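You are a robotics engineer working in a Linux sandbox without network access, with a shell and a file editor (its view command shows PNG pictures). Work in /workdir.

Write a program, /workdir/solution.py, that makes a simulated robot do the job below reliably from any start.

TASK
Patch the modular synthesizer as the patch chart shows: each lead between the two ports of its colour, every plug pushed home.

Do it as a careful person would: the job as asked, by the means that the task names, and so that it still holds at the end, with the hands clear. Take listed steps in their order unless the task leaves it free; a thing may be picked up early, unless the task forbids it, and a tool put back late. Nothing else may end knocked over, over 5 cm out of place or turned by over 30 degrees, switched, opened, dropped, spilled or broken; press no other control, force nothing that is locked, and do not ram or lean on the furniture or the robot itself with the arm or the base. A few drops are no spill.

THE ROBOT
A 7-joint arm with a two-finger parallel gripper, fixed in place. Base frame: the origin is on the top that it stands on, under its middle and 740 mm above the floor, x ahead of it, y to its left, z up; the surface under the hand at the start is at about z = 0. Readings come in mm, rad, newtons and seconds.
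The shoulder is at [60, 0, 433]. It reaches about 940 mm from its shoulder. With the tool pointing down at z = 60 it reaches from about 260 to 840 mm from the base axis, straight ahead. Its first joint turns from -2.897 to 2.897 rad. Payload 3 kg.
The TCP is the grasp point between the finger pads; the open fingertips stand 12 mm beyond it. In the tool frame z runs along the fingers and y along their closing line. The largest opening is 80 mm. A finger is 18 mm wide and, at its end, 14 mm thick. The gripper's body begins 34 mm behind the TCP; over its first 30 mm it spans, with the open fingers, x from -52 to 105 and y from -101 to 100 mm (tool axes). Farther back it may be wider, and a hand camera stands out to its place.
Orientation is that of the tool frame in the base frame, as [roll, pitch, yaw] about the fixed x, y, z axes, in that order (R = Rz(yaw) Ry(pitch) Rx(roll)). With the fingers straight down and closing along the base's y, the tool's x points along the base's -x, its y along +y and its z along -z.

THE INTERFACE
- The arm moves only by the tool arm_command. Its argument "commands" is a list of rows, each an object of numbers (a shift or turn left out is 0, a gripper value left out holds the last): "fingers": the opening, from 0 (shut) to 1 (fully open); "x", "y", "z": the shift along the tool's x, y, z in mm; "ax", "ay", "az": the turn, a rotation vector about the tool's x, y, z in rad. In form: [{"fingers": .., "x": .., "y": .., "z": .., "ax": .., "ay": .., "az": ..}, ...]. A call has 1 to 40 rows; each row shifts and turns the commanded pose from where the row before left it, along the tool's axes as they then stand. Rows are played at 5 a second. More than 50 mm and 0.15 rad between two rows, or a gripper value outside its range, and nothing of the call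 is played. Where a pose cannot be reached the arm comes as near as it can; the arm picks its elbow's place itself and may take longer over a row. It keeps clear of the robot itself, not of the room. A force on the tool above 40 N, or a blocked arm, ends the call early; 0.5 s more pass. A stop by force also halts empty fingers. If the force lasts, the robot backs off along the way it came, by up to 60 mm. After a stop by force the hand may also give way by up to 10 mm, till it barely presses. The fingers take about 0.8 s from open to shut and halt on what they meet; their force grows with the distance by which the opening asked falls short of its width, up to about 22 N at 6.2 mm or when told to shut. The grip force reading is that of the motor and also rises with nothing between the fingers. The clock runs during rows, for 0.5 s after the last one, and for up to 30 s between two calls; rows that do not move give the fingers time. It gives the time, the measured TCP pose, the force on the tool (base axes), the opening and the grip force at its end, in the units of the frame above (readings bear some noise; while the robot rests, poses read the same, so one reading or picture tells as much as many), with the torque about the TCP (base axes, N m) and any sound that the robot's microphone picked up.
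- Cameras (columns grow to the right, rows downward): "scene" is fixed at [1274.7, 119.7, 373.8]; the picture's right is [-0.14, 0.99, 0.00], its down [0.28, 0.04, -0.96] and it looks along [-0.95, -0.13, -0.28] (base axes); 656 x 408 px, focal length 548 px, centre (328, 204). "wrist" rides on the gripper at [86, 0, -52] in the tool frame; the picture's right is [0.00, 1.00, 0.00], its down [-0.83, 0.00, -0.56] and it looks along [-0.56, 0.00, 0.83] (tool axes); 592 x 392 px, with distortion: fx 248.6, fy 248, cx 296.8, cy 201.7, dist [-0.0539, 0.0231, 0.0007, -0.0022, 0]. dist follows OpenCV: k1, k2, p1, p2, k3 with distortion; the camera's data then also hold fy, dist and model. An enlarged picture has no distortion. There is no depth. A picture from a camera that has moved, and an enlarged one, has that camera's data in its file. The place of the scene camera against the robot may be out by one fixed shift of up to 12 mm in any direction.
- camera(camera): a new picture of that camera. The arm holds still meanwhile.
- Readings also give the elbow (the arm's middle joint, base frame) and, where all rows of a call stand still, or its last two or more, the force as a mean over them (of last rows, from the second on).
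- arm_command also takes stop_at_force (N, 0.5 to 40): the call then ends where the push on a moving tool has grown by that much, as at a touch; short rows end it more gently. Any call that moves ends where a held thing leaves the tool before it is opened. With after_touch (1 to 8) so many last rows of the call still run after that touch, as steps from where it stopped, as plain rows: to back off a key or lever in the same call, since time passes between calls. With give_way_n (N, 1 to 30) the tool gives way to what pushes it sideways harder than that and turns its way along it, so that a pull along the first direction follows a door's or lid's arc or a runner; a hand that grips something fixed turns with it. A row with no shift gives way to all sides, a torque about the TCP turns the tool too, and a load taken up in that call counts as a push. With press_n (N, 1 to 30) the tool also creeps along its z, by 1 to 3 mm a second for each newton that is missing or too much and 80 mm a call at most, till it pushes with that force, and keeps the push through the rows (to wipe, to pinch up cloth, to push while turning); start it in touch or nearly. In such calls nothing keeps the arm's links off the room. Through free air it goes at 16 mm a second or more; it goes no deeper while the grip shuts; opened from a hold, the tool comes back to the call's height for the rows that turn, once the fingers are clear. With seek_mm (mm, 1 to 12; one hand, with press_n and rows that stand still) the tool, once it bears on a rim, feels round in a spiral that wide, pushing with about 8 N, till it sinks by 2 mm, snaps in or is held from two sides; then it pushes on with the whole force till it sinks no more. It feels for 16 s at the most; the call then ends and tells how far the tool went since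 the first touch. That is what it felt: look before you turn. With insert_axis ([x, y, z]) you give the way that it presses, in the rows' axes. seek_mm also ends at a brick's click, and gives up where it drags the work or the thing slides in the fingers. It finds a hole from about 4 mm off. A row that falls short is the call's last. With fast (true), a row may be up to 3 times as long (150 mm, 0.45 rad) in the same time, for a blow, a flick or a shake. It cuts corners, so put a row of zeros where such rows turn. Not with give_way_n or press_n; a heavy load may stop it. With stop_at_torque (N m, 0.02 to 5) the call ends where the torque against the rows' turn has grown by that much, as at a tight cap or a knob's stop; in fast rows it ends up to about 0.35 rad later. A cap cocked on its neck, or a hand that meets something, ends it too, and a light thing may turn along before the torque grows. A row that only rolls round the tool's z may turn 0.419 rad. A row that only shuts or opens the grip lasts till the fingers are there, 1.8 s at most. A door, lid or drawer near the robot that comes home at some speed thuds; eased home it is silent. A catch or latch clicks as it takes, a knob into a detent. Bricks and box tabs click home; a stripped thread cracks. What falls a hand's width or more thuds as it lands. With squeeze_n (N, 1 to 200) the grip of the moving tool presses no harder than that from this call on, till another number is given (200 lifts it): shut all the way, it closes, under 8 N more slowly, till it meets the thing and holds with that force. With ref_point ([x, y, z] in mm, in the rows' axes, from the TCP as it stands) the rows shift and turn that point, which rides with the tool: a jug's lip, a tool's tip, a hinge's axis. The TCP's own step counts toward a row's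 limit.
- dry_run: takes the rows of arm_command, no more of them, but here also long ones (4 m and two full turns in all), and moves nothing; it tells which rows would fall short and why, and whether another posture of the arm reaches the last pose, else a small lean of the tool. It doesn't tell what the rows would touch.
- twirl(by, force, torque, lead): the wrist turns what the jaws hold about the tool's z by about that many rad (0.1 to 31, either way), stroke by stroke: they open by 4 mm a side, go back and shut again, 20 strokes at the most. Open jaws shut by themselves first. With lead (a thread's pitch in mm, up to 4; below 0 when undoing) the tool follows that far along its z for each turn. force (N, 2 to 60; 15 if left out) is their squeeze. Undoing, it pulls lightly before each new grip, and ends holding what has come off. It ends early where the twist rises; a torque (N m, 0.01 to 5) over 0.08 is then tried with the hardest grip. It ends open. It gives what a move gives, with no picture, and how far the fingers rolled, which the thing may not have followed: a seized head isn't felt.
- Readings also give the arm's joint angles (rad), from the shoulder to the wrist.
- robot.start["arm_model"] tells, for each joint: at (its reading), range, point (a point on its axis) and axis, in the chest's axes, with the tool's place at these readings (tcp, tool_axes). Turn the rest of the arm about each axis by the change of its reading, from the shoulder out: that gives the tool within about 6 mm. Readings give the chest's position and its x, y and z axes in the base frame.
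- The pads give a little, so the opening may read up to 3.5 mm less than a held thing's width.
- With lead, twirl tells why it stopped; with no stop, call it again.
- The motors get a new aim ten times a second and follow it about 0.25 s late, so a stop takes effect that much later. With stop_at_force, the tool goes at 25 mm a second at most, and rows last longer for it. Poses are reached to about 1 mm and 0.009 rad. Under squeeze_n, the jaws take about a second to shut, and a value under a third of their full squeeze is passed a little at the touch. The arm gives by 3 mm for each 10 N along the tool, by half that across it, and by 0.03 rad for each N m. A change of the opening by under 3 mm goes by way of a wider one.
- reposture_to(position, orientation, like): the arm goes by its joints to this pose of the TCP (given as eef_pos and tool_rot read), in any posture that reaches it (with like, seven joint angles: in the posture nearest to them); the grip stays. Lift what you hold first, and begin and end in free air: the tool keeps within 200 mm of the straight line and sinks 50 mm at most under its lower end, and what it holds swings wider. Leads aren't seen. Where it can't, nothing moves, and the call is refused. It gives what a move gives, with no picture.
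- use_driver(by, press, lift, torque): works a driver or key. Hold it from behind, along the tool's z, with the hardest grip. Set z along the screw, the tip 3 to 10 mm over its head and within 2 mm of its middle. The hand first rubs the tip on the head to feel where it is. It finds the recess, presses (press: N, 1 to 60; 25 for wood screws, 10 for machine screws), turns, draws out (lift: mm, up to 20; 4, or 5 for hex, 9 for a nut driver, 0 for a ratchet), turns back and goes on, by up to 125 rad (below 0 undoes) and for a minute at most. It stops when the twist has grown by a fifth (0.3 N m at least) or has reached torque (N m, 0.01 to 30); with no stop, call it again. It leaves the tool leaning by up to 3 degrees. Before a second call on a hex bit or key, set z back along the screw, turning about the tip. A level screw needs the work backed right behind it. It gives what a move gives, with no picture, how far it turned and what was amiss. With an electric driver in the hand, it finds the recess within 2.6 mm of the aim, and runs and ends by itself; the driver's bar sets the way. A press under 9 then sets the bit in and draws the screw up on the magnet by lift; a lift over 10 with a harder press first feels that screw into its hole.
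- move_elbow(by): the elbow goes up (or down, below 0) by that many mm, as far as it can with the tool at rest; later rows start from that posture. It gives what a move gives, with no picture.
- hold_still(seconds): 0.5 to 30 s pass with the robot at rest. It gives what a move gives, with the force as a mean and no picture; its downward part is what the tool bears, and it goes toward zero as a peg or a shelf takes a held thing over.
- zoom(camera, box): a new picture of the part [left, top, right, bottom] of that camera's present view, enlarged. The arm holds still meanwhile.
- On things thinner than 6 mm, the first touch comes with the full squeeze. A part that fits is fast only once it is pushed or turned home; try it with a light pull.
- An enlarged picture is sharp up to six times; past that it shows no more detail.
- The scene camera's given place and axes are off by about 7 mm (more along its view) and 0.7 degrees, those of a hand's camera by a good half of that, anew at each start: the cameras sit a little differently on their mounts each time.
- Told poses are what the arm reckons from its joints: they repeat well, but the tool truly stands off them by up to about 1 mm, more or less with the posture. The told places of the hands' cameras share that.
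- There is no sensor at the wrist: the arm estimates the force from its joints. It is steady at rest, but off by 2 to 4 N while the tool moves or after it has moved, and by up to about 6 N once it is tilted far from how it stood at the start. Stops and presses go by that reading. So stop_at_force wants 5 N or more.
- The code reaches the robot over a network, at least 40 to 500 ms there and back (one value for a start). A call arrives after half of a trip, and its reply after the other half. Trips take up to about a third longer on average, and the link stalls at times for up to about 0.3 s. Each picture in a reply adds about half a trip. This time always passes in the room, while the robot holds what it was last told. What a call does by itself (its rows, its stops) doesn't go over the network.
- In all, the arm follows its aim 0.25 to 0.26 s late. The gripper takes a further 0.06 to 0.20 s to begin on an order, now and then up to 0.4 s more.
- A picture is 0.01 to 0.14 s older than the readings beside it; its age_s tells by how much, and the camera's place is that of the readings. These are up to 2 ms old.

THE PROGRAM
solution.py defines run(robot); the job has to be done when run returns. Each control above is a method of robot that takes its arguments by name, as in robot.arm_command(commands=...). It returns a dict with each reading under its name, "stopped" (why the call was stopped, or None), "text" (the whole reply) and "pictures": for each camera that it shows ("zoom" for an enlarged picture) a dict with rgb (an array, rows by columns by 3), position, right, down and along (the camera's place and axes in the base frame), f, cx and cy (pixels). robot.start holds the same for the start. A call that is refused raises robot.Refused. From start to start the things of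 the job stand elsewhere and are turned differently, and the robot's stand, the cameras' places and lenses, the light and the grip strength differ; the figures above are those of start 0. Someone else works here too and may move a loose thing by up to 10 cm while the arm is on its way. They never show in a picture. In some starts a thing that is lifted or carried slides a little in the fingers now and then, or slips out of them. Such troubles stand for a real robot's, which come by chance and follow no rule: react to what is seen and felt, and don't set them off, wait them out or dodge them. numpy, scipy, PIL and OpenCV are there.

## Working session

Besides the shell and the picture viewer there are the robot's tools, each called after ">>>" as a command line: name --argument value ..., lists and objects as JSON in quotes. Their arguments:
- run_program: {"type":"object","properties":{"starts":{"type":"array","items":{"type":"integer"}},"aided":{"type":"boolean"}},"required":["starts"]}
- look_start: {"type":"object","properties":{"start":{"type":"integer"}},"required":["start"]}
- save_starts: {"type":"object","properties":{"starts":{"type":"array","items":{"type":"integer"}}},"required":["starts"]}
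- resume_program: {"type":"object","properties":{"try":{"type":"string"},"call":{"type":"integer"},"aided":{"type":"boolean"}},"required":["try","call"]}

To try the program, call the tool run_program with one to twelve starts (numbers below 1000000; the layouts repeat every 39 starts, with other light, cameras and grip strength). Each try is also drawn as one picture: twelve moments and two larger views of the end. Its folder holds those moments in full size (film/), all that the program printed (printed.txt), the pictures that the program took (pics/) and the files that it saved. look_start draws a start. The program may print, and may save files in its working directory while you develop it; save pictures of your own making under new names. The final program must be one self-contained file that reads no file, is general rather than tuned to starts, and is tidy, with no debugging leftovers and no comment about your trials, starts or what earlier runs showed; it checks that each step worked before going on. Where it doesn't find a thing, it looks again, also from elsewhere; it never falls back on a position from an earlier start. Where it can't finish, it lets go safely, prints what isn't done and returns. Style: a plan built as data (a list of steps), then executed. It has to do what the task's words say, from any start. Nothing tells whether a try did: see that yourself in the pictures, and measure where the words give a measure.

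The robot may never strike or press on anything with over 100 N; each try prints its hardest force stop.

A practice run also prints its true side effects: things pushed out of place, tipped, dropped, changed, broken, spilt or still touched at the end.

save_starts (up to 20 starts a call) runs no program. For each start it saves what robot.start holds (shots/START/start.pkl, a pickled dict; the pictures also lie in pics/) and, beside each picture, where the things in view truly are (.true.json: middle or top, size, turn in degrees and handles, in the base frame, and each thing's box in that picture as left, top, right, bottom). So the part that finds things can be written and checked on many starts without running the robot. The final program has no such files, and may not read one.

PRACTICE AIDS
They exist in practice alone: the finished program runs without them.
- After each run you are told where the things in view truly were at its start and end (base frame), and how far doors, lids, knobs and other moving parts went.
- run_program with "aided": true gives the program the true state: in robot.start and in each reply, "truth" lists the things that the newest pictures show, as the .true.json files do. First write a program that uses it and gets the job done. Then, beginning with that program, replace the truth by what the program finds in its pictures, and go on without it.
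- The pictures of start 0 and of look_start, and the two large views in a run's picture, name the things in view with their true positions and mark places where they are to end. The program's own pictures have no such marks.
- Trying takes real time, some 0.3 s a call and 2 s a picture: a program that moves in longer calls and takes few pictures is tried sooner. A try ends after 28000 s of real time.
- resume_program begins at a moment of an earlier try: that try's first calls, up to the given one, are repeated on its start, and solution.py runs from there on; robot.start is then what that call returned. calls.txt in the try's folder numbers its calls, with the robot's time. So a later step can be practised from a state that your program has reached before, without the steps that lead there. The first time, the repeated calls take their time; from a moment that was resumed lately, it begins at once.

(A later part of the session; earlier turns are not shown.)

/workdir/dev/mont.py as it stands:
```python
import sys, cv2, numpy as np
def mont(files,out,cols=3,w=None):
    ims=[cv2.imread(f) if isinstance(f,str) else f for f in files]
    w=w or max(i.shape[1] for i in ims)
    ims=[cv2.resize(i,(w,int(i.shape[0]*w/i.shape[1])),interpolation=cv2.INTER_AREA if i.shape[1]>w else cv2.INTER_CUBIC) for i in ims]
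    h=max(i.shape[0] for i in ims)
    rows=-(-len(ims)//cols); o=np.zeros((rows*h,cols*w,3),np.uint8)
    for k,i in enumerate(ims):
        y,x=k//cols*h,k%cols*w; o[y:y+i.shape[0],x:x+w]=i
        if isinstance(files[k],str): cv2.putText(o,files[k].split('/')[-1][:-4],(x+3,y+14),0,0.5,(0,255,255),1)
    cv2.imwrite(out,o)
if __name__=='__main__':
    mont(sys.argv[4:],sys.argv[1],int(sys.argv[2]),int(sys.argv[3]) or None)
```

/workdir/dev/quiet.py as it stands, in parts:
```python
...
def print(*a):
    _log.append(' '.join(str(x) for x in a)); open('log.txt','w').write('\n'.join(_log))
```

```bash
cd /workdir; ls; ls dev runs | head -80; cat dev/base.py
```

```text
dev
pics
runs
shots
solution.py
start0
view
dev:
base.py
cal0.pkl
e1.py
e2.py
e3.py
e4.py
e5.py
e6.py
e7.py
e8.py
geo.py
mont.py
quiet.py
t1.py
t2.py
t3.py
variants.py

runs:
002_start1
004_start0
005_start0
006_start0
007_start0
008_start0
008_start39
009_start0
010_start0
012_start0
012_start117
012_start156
012_start195
012_start234
012_start273
012_start312
012_start351
012_start39
012_start390
012_start429
012_start78
import numpy as np, cv2, pickle
from scipy.spatial.transform import Rotation as Rot
np.set_printoptions(precision=2, suppress=True, linewidth=160)
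Z=np.array([0,0,1.])
def unit(v): v=np.asarray(v,float); return v/np.linalg.norm(v)
def frame(z,x):
    z=unit(z); x=unit(np.asarray(x,float)-z*np.dot(x,z)); return np.column_stack([x,np.cross(z,x),z])
class A:
    def __init__(s,robot):
        s.r=robot; s.last=robot.start; s.n=0; s.log=[]
    @property
    def p(s): return np.array(s.last['eef_pos'],float)
    @property
    def R(s): return Rot.from_euler('xyz',s.last['tool_rot']).as_matrix()
    def rows(s,p,R,step=45,turn=0.14,p0=None,R0=None,fingers=None):
        p0=s.p if p0 is None else p0; R0=s.R if R0 is None else R0
        p=np.asarray(p,float)
        rv=Rot.from_matrix(R0.T@R).as_rotvec()
        n=max(1,int(np.ceil(max(np.linalg.norm(p-p0)/step,np.linalg.norm(rv)/turn))))
        out=[]
        for i in range(n):
            Ri=R0@Rot.from_rotvec(rv*i/n).as_matrix()
            d=Ri.T@(p-p0)/n
            row=dict(x=float(d[0]),y=float(d[1]),z=float(d[2]),ax=float(rv[0]/n),ay=float(rv[1]/n),az=float(rv[2]/n))
            if fingers is not None: row['fingers']=fingers
            out.append(row)
        return out
    def cmd(s,rows,**k):
        s.last=s.r.arm_command(commands=rows,**k); return s.last
    def go(s,p,R=None,step=45,turn=0.14,fingers=None,**k):
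        R=s.R if R is None else R
        rows=s.rows(p,R,step,turn,fingers=fingers)
        for i in range(0,len(rows),40):
            s.cmd(rows[i:i+40],**k)
            if s.last['stopped']: break
        print('go',np.asarray(p),'err',s.p-p,'rot %.3f'%Rot.from_matrix(s.R.T@R).magnitude(),'F',s.last['ft_force'],'q',s.last['joint angles'],s.last['stopped'])
    def fingers(s,w,**k):
        s.cmd([dict(fingers=w/80)],**k); print('fingers',s.last['gripper_width'],s.last['gripper_force'],s.last['ft_force'])
    def keep(s,name,res,key):
        pic=res['pictures'][key]; cv2.imwrite(name+'.png',pic['rgb'][:,:,::-1])
        pickle.dump(dict(pic=pic,p=s.p,R=s.R),open(name+'.pkl','wb')); return pic
    def cam(s,name,c='wrist'): return s.keep(name,s.r.camera(camera=c),c)
    def zoom(s,name,c,box): return s.keep(name,s.r.zoom(camera=c,box=[float(b) for b in box]),'zoom')
    def zoomat(s,name,c,P,w):
        pic=s.r.start['pictures'][c] if c=='scene' and 'scene' in s.r.start['pictures'] else s.r.camera(camera=c)['pictures'][c]
        d=np.asarray(P)-pic['position']; H,W=pic['rgb'].shape[:2]
        u=pic['cx']+pic['f']*d@pic['right']/(d@pic['along']); v=pic['cy']+pic['f']*d@pic['down']/(d@pic['along'])
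        h=w*H/W; u=np.clip(u,w/2,W-w/2); v=np.clip(v,h/2,H-h/2)
        return s.zoom(name,c,[u-w/2,v-h/2,u+w/2,v+h/2])
    def truth(s,col):
        for t in s.last.get('truth',{}).get('things',[]) if isinstance(s.last.get('truth'),dict) else s.last.get('truth',[]):
            if t['name'].startswith(col+' plug'): print('   T',t['centre'],t['yaw'],t['tilt'],t['foot_top_z'])
def rotv(v): return Rot.from_rotvec(v).as_matrix()
```

```bash
cd /workdir; cat dev/geo.py; cat dev/t1.py; cat dev/e8.py; cat dev/e3.py
```

```text
import numpy as np, cv2, pickle
from scipy.spatial.transform import Rotation as Rot
from scipy.optimize import least_squares
np.set_printoptions(precision=2, suppress=True, linewidth=160)
class V:
    def __init__(s,f):
        d=pickle.load(open(f+'.pkl','rb')); p=d['pic']; s.rgb=p['rgb']; s.tp=d['p']; s.tR=d['R']
        s.c0=np.array(p['position']); C=np.column_stack([p['right'],p['down'],p['along']]); U,_,W=np.linalg.svd(C); s.C0=U@W
        s.K=np.array([[p['f'],0,p['cx']],[0,p.get('fy',p['f']),p['cy']],[0,0,1.]]); s.dist=np.array(p.get('dist',np.zeros(5)),float); s.c=s.c0; s.C=s.C0
    def fix(s,e): s.c=s.c0+s.tR@e[:3]; s.C=s.tR@Rot.from_rotvec(e[3:6]).as_matrix()@s.tR.T@s.C0
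    def proj(s,P):
        P=np.asarray(P,float); q=(P-s.c)@s.C; x=q[...,0]/q[...,2]; y=q[...,1]/q[...,2]; r=x*x+y*y; k1,k2,p1,p2,k3=s.dist; g=1+k1*r+k2*r*r
        return np.stack([s.K[0,0]*(x*g+2*p1*x*y+p2*(r+2*x*x))+s.K[0,2],s.K[1,1]*(y*g+p1*(r+2*y*y)+2*p2*x*y)+s.K[1,2]],-1)
    def ray(s,uv):
        n=cv2.undistortPoints(np.asarray(uv,float).reshape(-1,1,2),s.K,s.dist).reshape(-1,2); d=np.c_[n,np.ones(len(n))]@s.C.T; return d/np.linalg.norm(d,axis=1)[:,None]
    def onz(s,uv,z): d=s.ray(uv); return s.c+d*((z-s.c[2])/d[:,2])[:,None]
def tri(vs,uvs):
    A=np.zeros((3,3));b=np.zeros(3)
    for v,uv in zip(vs,uvs):
        d=v.ray(uv)[0]; M=np.eye(3)-np.outer(d,d); A+=M; b+=M@v.c
    return np.linalg.solve(A,b)
import sys; sys.path.insert(0,'dev')
from geo import *
D='runs/006_start0/'
vs=[V(D+n) for n in ['z0','z1','z2','z3','z4','v0','v4','v5']]
for v in vs[:1]: print((v.c-v.tp)@v.tR, v.K)
print((vs[5].c-vs[5].tp)@vs[5].tR, vs[5].tR.T@vs[5].C)
res=0.5; X,Y=np.meshgrid(np.arange(300,700,res),np.arange(-200,-50,res)); G=np.stack([X,Y,X*0+55],-1)
r=np.hypot(*np.meshgrid(*[np.arange(-8.5,8.6,res)]*2)); T=cv2.GaussianBlur(((r>6.5)+0.5*((r>2)&(r<2.8))).astype(np.float32),(0,0),1)
obs=[]; ims=[]
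for i,v in enumerate(vs):
    uv=v.proj(G).astype(np.float32); im=cv2.remap(v.rgb,uv[...,0],uv[...,1],cv2.INTER_CUBIC); ims.append(im)
    m=cv2.matchTemplate(im.mean(2).astype(np.float32),T,cv2.TM_CCOEFF_NORMED)
    ys,xs=np.nonzero((m==cv2.dilate(m,np.ones((21,21))))&(m>0.8))
    for y,x in zip(ys,xs):
        if not(0<x<m.shape[1]-1 and 0<y<m.shape[0]-1): continue
        dx=(m[y,x-1]-m[y,x+1])/(2*(m[y,x-1]-2*m[y,x]+m[y,x+1])); dy=(m[y-1,x]-m[y+1,x])/(2*(m[y-1,x]-2*m[y,x]+m[y+1,x]))
        P=np.array([300+(x+dx+17)*res,-200+(y+dy+17)*res,55])
        if P[1]>-150: obs.append((i,int(round((P[0]-357)/56)),int(P[1]>-110),v.proj(P),P,m[y,x]))
for o in obs[:14]: print(o)
def f(x):
    for v in vs: v.fix(x[:6])
    o=x[6:9]; c,s=np.cos(x[9]),np.sin(x[9])
    return np.concatenate([(vs[i].proj(o+np.array([c,s,0])*(k-2.5)*x[10]+np.array([-s,c,0])*j*x[11])-uv)*500/vs[i].K[0,0] for i,k,j,uv,P,_ in obs])
r=least_squares(f,[0]*6+[497,-125,55,0,56,38],loss='soft_l1',f_scale=0.5); np.set_printoptions(precision=4); print(r.x, np.std(r.fun),len(obs))
np.set_printoptions(precision=2)
for i in range(len(vs)): print(i, r.fun.reshape(-1,2)[[o[0]==i for o in obs]].mean(0),r.fun.reshape(-1,2)[[o[0]==i for o in obs]].std(0))
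pickle.dump(r.x,open('dev/cal0.pkl','wb'))
f(r.x)
k=592/656
z0,z1,z2,z3,z4,v0,v4,v5=vs
print('knob top',tri([z0,z1,z3],[np.array([847-656,152])*k,np.array([1484-1312,175])*k,np.array([924-656,797-435])*k]))
print('chart corner',v4.onz(np.array([[1222-656,971-870],[826-656,914-870]])*k,0))
print('synth corners',v4.onz(np.array([[776-656,981-870],[1197-656,982-870],[795-656,1124-870],[1177-656,1124-870]])*k,r.x[8]+2))
print('mat',v4.onz(np.array([[716-656,987-870],[1254-656,988-870]])*k,11))
s=V(D+'s0'); s.fix(np.zeros(6))
import json
p=pickle.load(open('shots/0/start.pkl','rb'))
JX=[632.5-55*i for i in range(6)]
def jack(m,r): return np.array([JX[m],-133+38*r,57.])
LEADS=dict(purple=(539,jack(3,0),jack(5,0)),orange=(275,jack(4,0),jack(5,1)),blue=(627,jack(2,0),jack(4,1)),yellow=(715,jack(1,0),jack(3,1)),green=(363,jack(0,0),jack(2,1)),red=(451,jack(0,1),jack(1,1)))
def things(a):
    t=a.last['truth']; return t['things'] if isinstance(t,dict) else t
def snap(a,n,J): a.zoomat(n,'scene',J+[0,60,50],1100/(1274-J[0])*200)
def seek(a):
    p0=a.p; a.cmd([{}]*3,press_n=15,seek_mm=4,insert_axis=[float(v) for v in a.R.T@-Z]); print('SEEK',a.last['stopped'],a.last['text'].count('snap'),a.p-p0)
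def run(robot):
    import time; t0=time.time()
    a=A(robot); k=variant(robot); col=list(LEADS)[k%6]; high=k//6; x0,JA,JB=LEADS[col]; print('VAR',k,col,high)
    a.go(np.r_[a.p[:2],380]); 
    a.go([480,-30,330],frame([0,0,-1],[-1,0,0]))
    x=x0+22*(1 if high else -1)
    th=np.radians(40 if col=='red' else 42); ax=np.array([0,-1.,0]); R=frame(ax*np.cos(th)-Z*np.sin(th),Z)
    a.go([max(x,330),0,220],frame([0,0,-1],[0,-1,0]))
    p=np.array([x,-15,27.]); a.go(p+[0,0,60],R,fingers=0.35); a.go(p,R,step=20); a.fingers(0)
    tt=a.R.T@(np.array([x,-54,16.5])-a.p); tt[1]=0
    a.go([x,0,200],R,step=25)
    R2=rotv([np.pi/2,0,0])@R
    L=np.array([JA[0]+np.clip(x0-JA[0],-70,70),0,11]); L[1]=JA[1]+np.sqrt(235**2-(L[0]-JA[0])**2)
    a.go(L+[0,-45,200]-R2@tt,R2,step=25); robot.hold_still(seconds=1)
    a.go(L+[0,-45,130]-R2@tt,R2,step=15); snap(a,'a0',JA); a.truth(col)
    a.go(JA+[0,0,22]-R2@tt,R2,step=15)
    a.go(JA+[0,0,3]-R2@tt,R2,step=10); snap(a,'a1',JA)
    seek(a); a.fingers(26); a.go(a.p-a.R[:,2]*30+[0,0,10],step=15); a.go(a.p+[0,0,170])
    a.go([JA[0],-20,280],frame([0,0,-1],[0,-1,0])); snap(a,'a2',JA); a.cam('a3'); a.last=robot.camera(camera='wrist'); a.truth(col)
    T=things(a); B=[t for t in T if t['name']==col+' plug' and t['tilt']>20][0]; c=np.array(B['centre'],float)
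    cs=np.array([t for t in T if t['name']==col+' patch lead'][0]['corners']); r=cs[np.argmin(np.linalg.norm(cs-c,axis=1))]; print(cs)
    ax=c-r; ax[2]=0; ax=unit(ax); print('B',c,ax)
    th=np.radians(58 if col=='purple' else 82); R=frame(ax*np.cos(th)-Z*np.sin(th),-ax)
    p=c-ax*(13 if col=='purple' else 7); p[2]=c[2]+(9 if col=='purple' else 7.5)
    a.go(p+[0,0,70],R,fingers=0.35); a.go(p,R,step=15); snap(a,'b0',JA); a.cam('b1'); a.truth(col); a.fingers(0)
    c[2]-=0.5; tt=a.R.T@(c+25*ax-a.p); tt[1]=0
    R2=frame([0,-np.sin(th),-np.cos(th)],Z)
    a.go(a.p+[0,-15,70],step=20)
    if high:
        a.go(JB+[0,30,110]-R2@tt,R2,step=15,turn=0.1); snap(a,'b2',JA)
        a.go(JB+[0,10,10]-R2@tt,R2,step=15)
    else:
        a.go(JB+[0,70,25]-R2@tt,R2,step=15,turn=0.1); snap(a,'b2',JA)
    a.go(JB+[0,0,4]-R2@tt,R2,step=10); snap(a,'b3',JA); a.cam('b4')
    seek(a); a.fingers(26); a.go(a.p-a.R[:,2]*90,step=20); a.go(a.p+[0,0,170])
    a.go([JA[0],-90,280],frame([0,0,-1],[0,-1,0])); snap(a,'b5',JA); a.cam('b6'); a.truth(col); print('TIME',time.time()-t0)
def campose(c,look,up):
    """tool pose for a camera at c looking at look, picture-up toward up"""
    al=unit(np.asarray(look,float)-c); dn=-unit(np.asarray(up,float)-al*np.dot(up,al)); rt=np.cross(dn,al)
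    C=np.column_stack([rt,dn,al]); Ct=np.column_stack([[0,1,0],[-0.8267,0,-0.5627],[-0.5627,0,0.8267]])
    R=C@Ct.T; return np.asarray(c,float)-R@[86,0,-52],R
def run(robot):
    import time
    a=A(robot); t=time.time()
    a.go([480,-60,330],frame([0,0,-1],[-1,0,0]))
    V=[([495,-110,300],[495,-110,50],[-1,0,0]),([380,-110,260],[495,-110,50],[-1,0,0]),([495,-20,300],[495,-110,50],[-1,1,0]),([495,-110,300],[495,-110,50],[0,1,0]),([495,-150,300],[495,-100,50],[0,-1,0]),([495,-110,360],[495,-200,50],[-1,0,0])]
    for i,(c,l,u) in enumerate(V):
        p,R=campose(np.array(c,float),l,u)
        if i==4: a.go([480,-60,300],frame([0,0,-1],[-1,0,0]))
        a.go(p,R)
        a.cam('v%d'%i)
        a.zoomat('z%d'%i,'wrist',[495,-115,50],296)
    a.zoomat('s0','scene',[495,-115,50],220)
    print(time.time()-t)
```

View /workdir/start0/pics/000_scene.png

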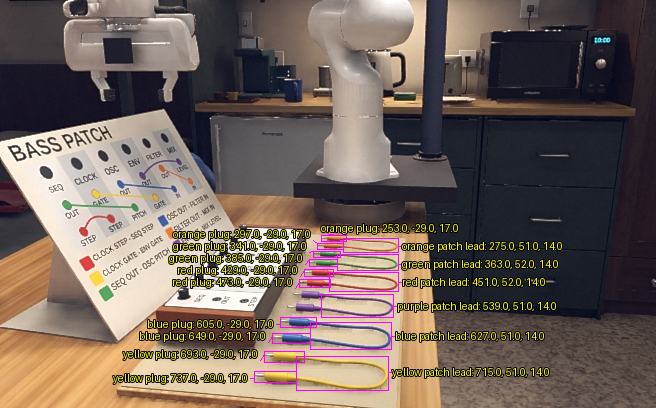

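View /workdir/start0/pics/000_wrist.png

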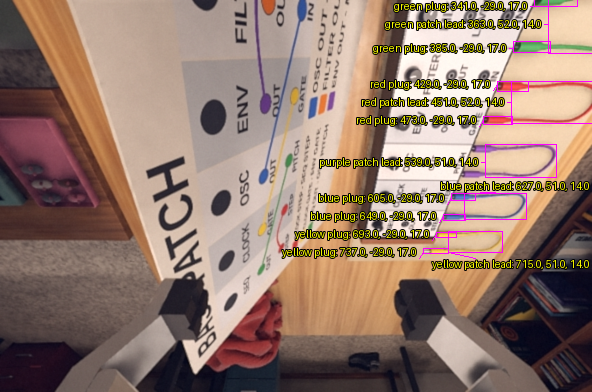

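```bash
cd /workdir; ls view runs/006_start0 runs/012_start0; python3 dev/mont.py view/m.png 3 592 runs/006_start0/v{0,1,2,3,4,5}.png; python3 dev/mont.py view/m2.png 3 592 runs/012_start{0,39,78,117,156,195}/a3.png; python3 dev/mont.py view/m3.png 3 592 runs/012_start{0,39,78,117,156,195}/a2.png
```

```text
runs/006_start0:
calls.txt
film
film.png
pics
printed.txt
s0.pkl
s0.png
solution.py
v0.pkl
v0.png
v1.pkl
v1.png
v2.pkl
v2.png
v3.pkl
v3.png
v4.pkl
v4.png
v5.pkl
v5.png
z0.pkl
z0.png
z1.pkl
z1.png
z2.pkl
z2.png
z3.pkl
z3.png
z4.pkl
z4.png
z5.pkl
z5.png

runs/012_start0:
a0.pkl
a0.png
a1.pkl
a1.png
a2.pkl
a2.png
a3.pkl
a3.png
calls.txt
film
film.png
log.txt
pics
printed.txt
solution.py

view:
a2_0.png
a2_117.png
a2_156.png
a2_195.png
a2_234.png
a2_273.png
a2_312.png
a2_351.png
a2_39.png
a2_390.png
a2_429.png
a2_78.png
m.png
scenes0.png
scenes1.png
scenes2.png
wrists0.png
wrists1.png
```

View /workdir/view/m.png

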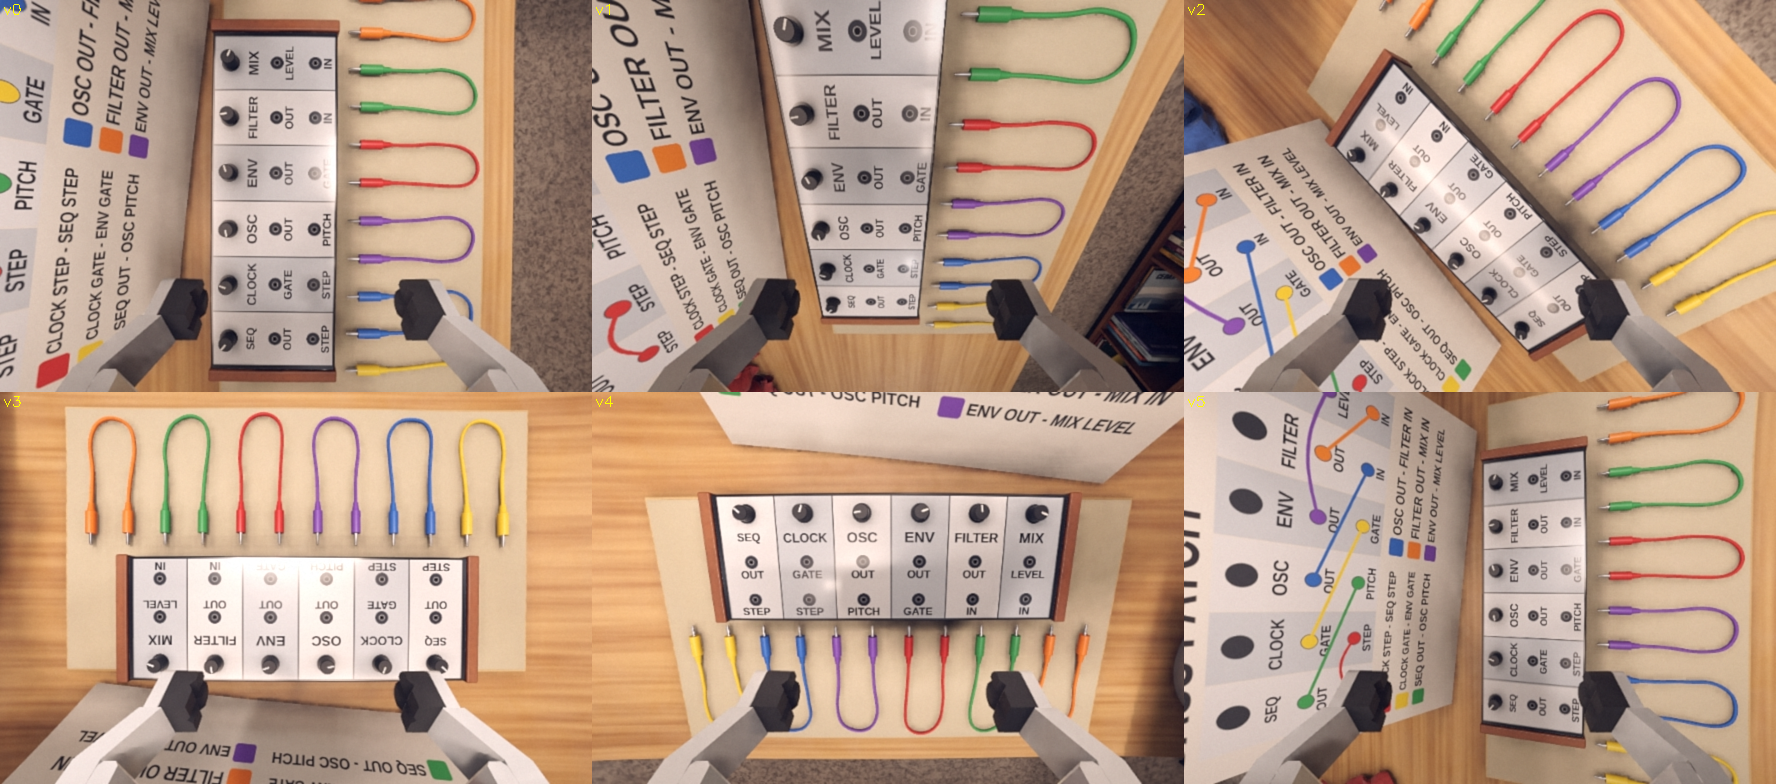

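View /workdir/view/m2.png

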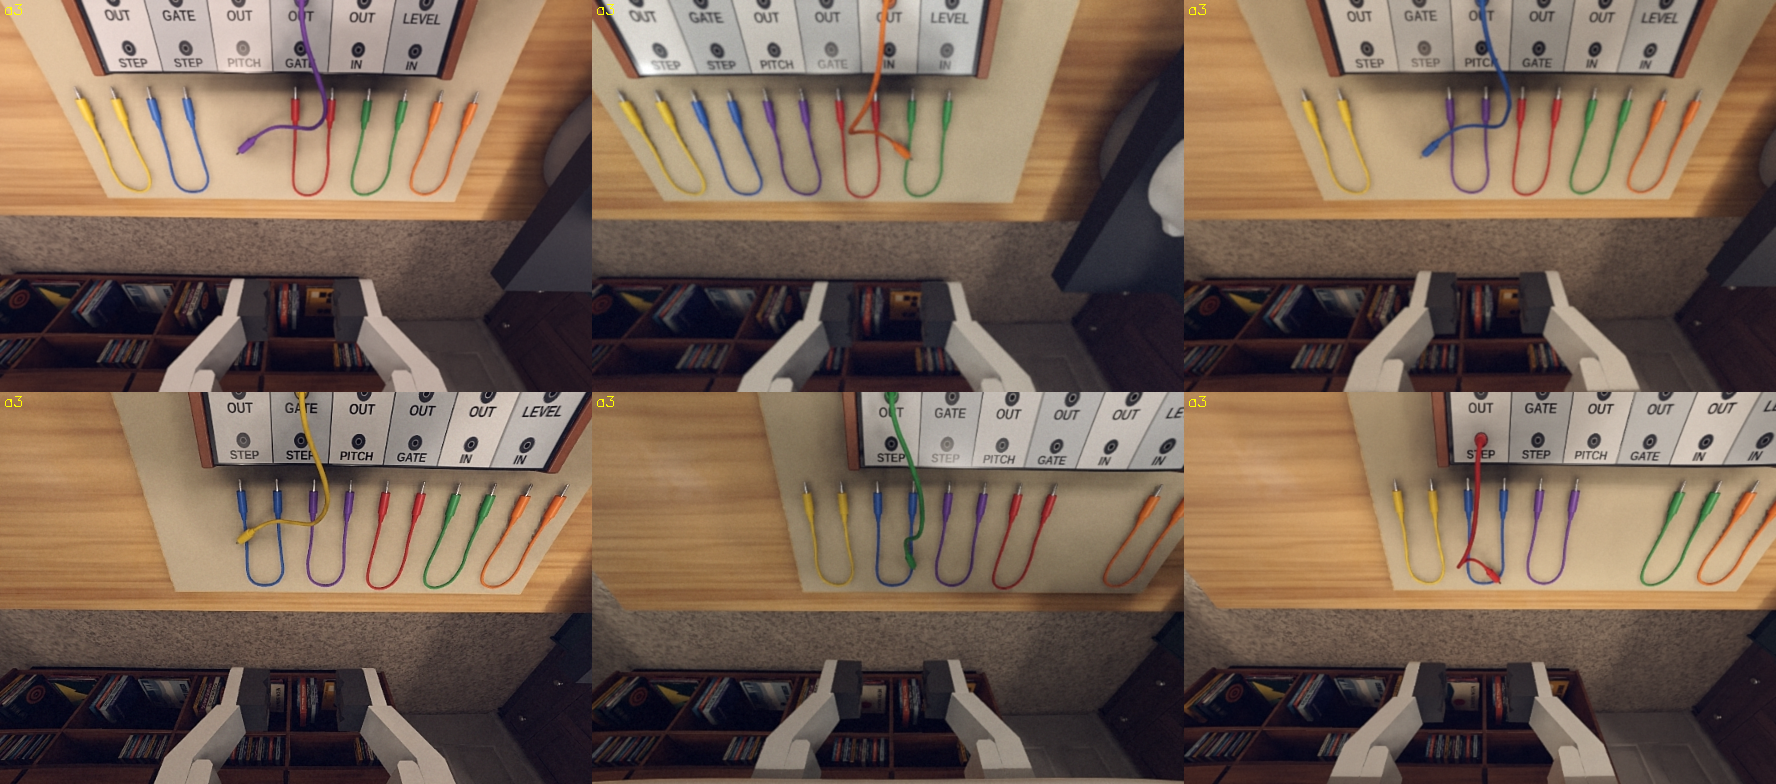

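View /workdir/view/m3.png

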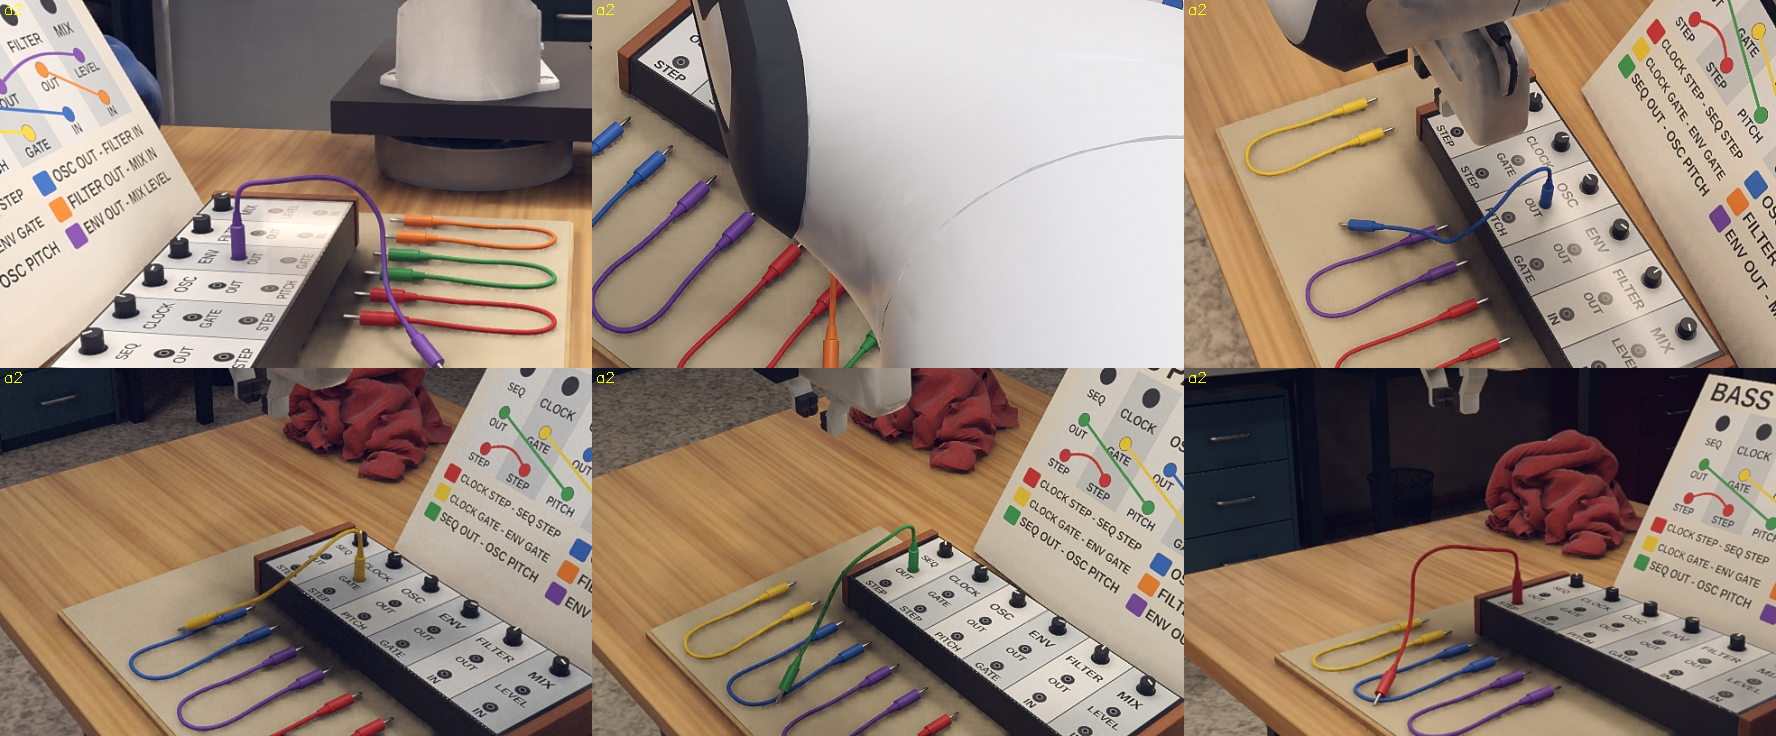

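```bash
cd /workdir; python3 - <<'E'
import json,glob,pickle,numpy as np
np.set_printoptions(precision=0,suppress=True,linewidth=200)
f=sorted(glob.glob('shots/0/**/*.true.json',recursive=True)); print(f)
t=json.load(open(f[0])); print(json.dumps(t)[:1500])
names=set()
for s in range(39):
    for f in glob.glob('shots/%d/**/*.true.json'%s,recursive=True):
        t=json.load(open(f)); T=t['things'] if isinstance(t,dict) else t
        for x in T: names.add(x['name'])
print(names)
s=pickle.load(open('shots/0/start.pkl','rb')); print(s.keys()); print(s['arm_model'])
E
ls runs/012_start0/pics; cat runs/012_start0/pics/*wrist.json | head -40; cat runs/012_start0/calls.txt | cut -c1-150 | head -8
```

```text
['shots/0/pics/000_scene.true.json', 'shots/0/pics/000_wrist.true.json']
{"time_s": 0.0, "things": [{"name": "red patch lead", "centre": [451.0, 52.0, 14.0], "corners": [[429.0, -6.0, 16.0], [473.0, -6.0, 16.0], [470.0, 95.0, 13.0], [438.0, 96.0, 13.0]], "top_z": 16.0, "box": [329, 272, 398, 291]}, {"name": "red plug", "centre": [473.0, -29.0, 17.0], "size": [11.0, 11.0, 50.0], "yaw": 180.0, "tilt": 90, "foot_top_z": [11.0, 22.0], "box": [299, 279, 330, 287]}, {"name": "red plug", "centre": [429.0, -29.0, 17.0], "size": [11.0, 11.0, 50.0], "yaw": -180.0, "tilt": 90, "foot_top_z": [11.0, 22.0], "box": [304, 269, 333, 276]}, {"name": "yellow patch lead", "centre": [715.0, 51.0, 14.0], "corners": [[693.0, -6.0, 16.0], [737.0, -6.0, 16.0], [734.0, 89.0, 13.0], [699.0, 92.0, 13.0]], "top_z": 16.0, "box": [296, 356, 388, 390]}, {"name": "yellow plug", "centre": [737.0, -29.0, 17.0], "size": [11.0, 11.0, 50.0], "yaw": 180.0, "tilt": 90, "foot_top_z": [11.0, 22.0], "box": [254, 371, 296, 382]}, {"name": "yellow plug", "centre": [693.0, -29.0, 17.0], "size": [11.0, 11.0, 50.0], "yaw":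 -180.0, "tilt": 90, "foot_top_z": [11.0, 22.0], "box": [264, 351, 304, 362]}, {"name": "green patch lead", "centre": [363.0, 52.0, 14.0], "corners": [[341.0, -6.0, 16.0], [385.0, -6.0, 16.0], [381.0, 94.0, 13.0], [348.0, 91.0, 13.0]], "top_z": 16.0, "box": [337, 254, 398, 270]}, {"name": "green plug", "centre": [385.0, -29.0, 17.0], "size": [11.0, 11.0, 50.0], "yaw": 180.0, "tilt": 90, "foot_top_z": [11.0, 22.0], "box": [309, 259, 337, 266]}, {"name": "green plug", "centre": 
{'red patch lead', 'green plug', 'yellow plug', 'blue plug', 'purple plug', 'purple patch lead', 'green patch lead', 'orange patch lead', 'red plug', 'blue patch lead', 'yellow patch lead', 'orange plug'}
dict_keys(['stopped', 'text', 'clock', 'eef_pos', 'tool_rot', 'ft_force', 'wrist_torque', 'gripper_width', 'gripper_force', 'joint angles', 'elbow', 'chest position', 'chest axes', 'pictures', 'arm_model'])
{'at': [-0.64246, 0.04136, -0.00855, 2.3466, 0.00017, 0.75311, -0.65118], 'range': [[-2.86234, 2.86234], [-1.72788, 1.72788], [-2.86234, 2.86234], [0.10472, 3.03687], [-2.86234, 2.86234], [-0.57596, 3.12414], [-3.64774, 2.07694]], 'point': [[60.0, 0.0, 0.0], [60.0, 0.0, 0.0], [70.5, -7.8, 315.8], [136.1, -57.8, 312.3], [392.8, -253.6, 88.7], [392.8, -253.6, 88.7], [462.9, -306.9, -18.2]], 'axis': [[0.0, 0.0, 1.0], [0.5992, 0.8006, 0.0], [0.0332, -0.0248, 0.9991], [0.606, 0.7954, -0.0004], [0.5441, -0.4149, -0.7293], [0.6062, 0.7953, -0.0002], [0.0002, -0.0004, -1.0]], 'slides': [False, False, False, False, False, False, False], 'tcp': [462.9, -307.0, -118.2], 'tool_axes': [[-1.0, 0.0001, -0.0002], [0.0001, 1.0, -0.0004], [0.0002, -0.0004, -1.0]]}
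000_scene.json
000_scene.png
000_wrist.json
000_wrist.png
014_zoom.json
014_zoom.png
017_zoom.json
017_zoom.png
025_zoom.json
025_zoom.png
026_wrist.json
026_wrist.png
028_wrist.json
028_wrist.png
{"position": [375.7, -306.3, 366.4], "right": [0.0, 1.0, -0.0004], "down": [0.8267, 0.0002, 0.5627], "along": [0.5627, -0.0004, -0.8267], "f": 248.6, "cx": 296.8, "cy": 201.7, "fy": 248.0, "dist": [-0.0539, 0.0231, 0.0007, -0.0022, 0], "model": "radial", "age_s": 0.046}{"position": [467.1, -106.2, 331.3], "right": [-1.0, -0.0075, -0.0041], "down": [-0.0085, 0.8242, 0.5662], "along": [-0.0008, 0.5662, -0.8242], "f": 248.6, "cx": 296.8, "cy": 201.7, "fy": 248.0, "dist": [-0.0539, 0.0231, 0.0007, -0.0022, 0], "model": "radial", "age_s": 0.026}{"position": [467.1, -106.2, 331.2], "right": [-1.0, -0.0074, -0.0039], "down": [-0.0083, 0.824, 0.5666], "along": [-0.0009, 0.5666, -0.824], "f": 248.6, "cx": 296.8, "cy": 201.7, "fy": 248.0, "dist": [-0.0539, 0.0231, 0.0007, -0.0022, 0], "model": "radial", "age_s": 0.04}1 1.0 s arm_command
2 3.1 s arm_command
3 6.2 s arm_command
4 8.2 s arm_command
5 9.7 s arm_command
6 11.0 s arm_command
7 13.2 s arm_command
8 16.3 s arm_command
```

```bash
cd /workdir; ls runs/007_start0; python3 dev/mont.py view/m.png 3 592 runs/007_start0/yellowgw.png runs/007_start0/yellowtipw.png runs/006_start0/z0.png
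```

```text
calls.txt
film
film.png
pics
printed.txt
solution.py
yellowend.pkl
yellowend.png
yellowend2.pkl
yellowend2.png
yellowendw.pkl
yellowendw.png
yellowg.pkl
yellowg.png
yellowgw.pkl
yellowgw.png
yellowh.pkl
yellowh.png
yellowh2.pkl
yellowh2.png
yellowh3.pkl
yellowh3.png
yellowin.pkl
yellowin.png
yellowtip.pkl
yellowtip.png
yellowtipw.pkl
yellowtipw.png
```

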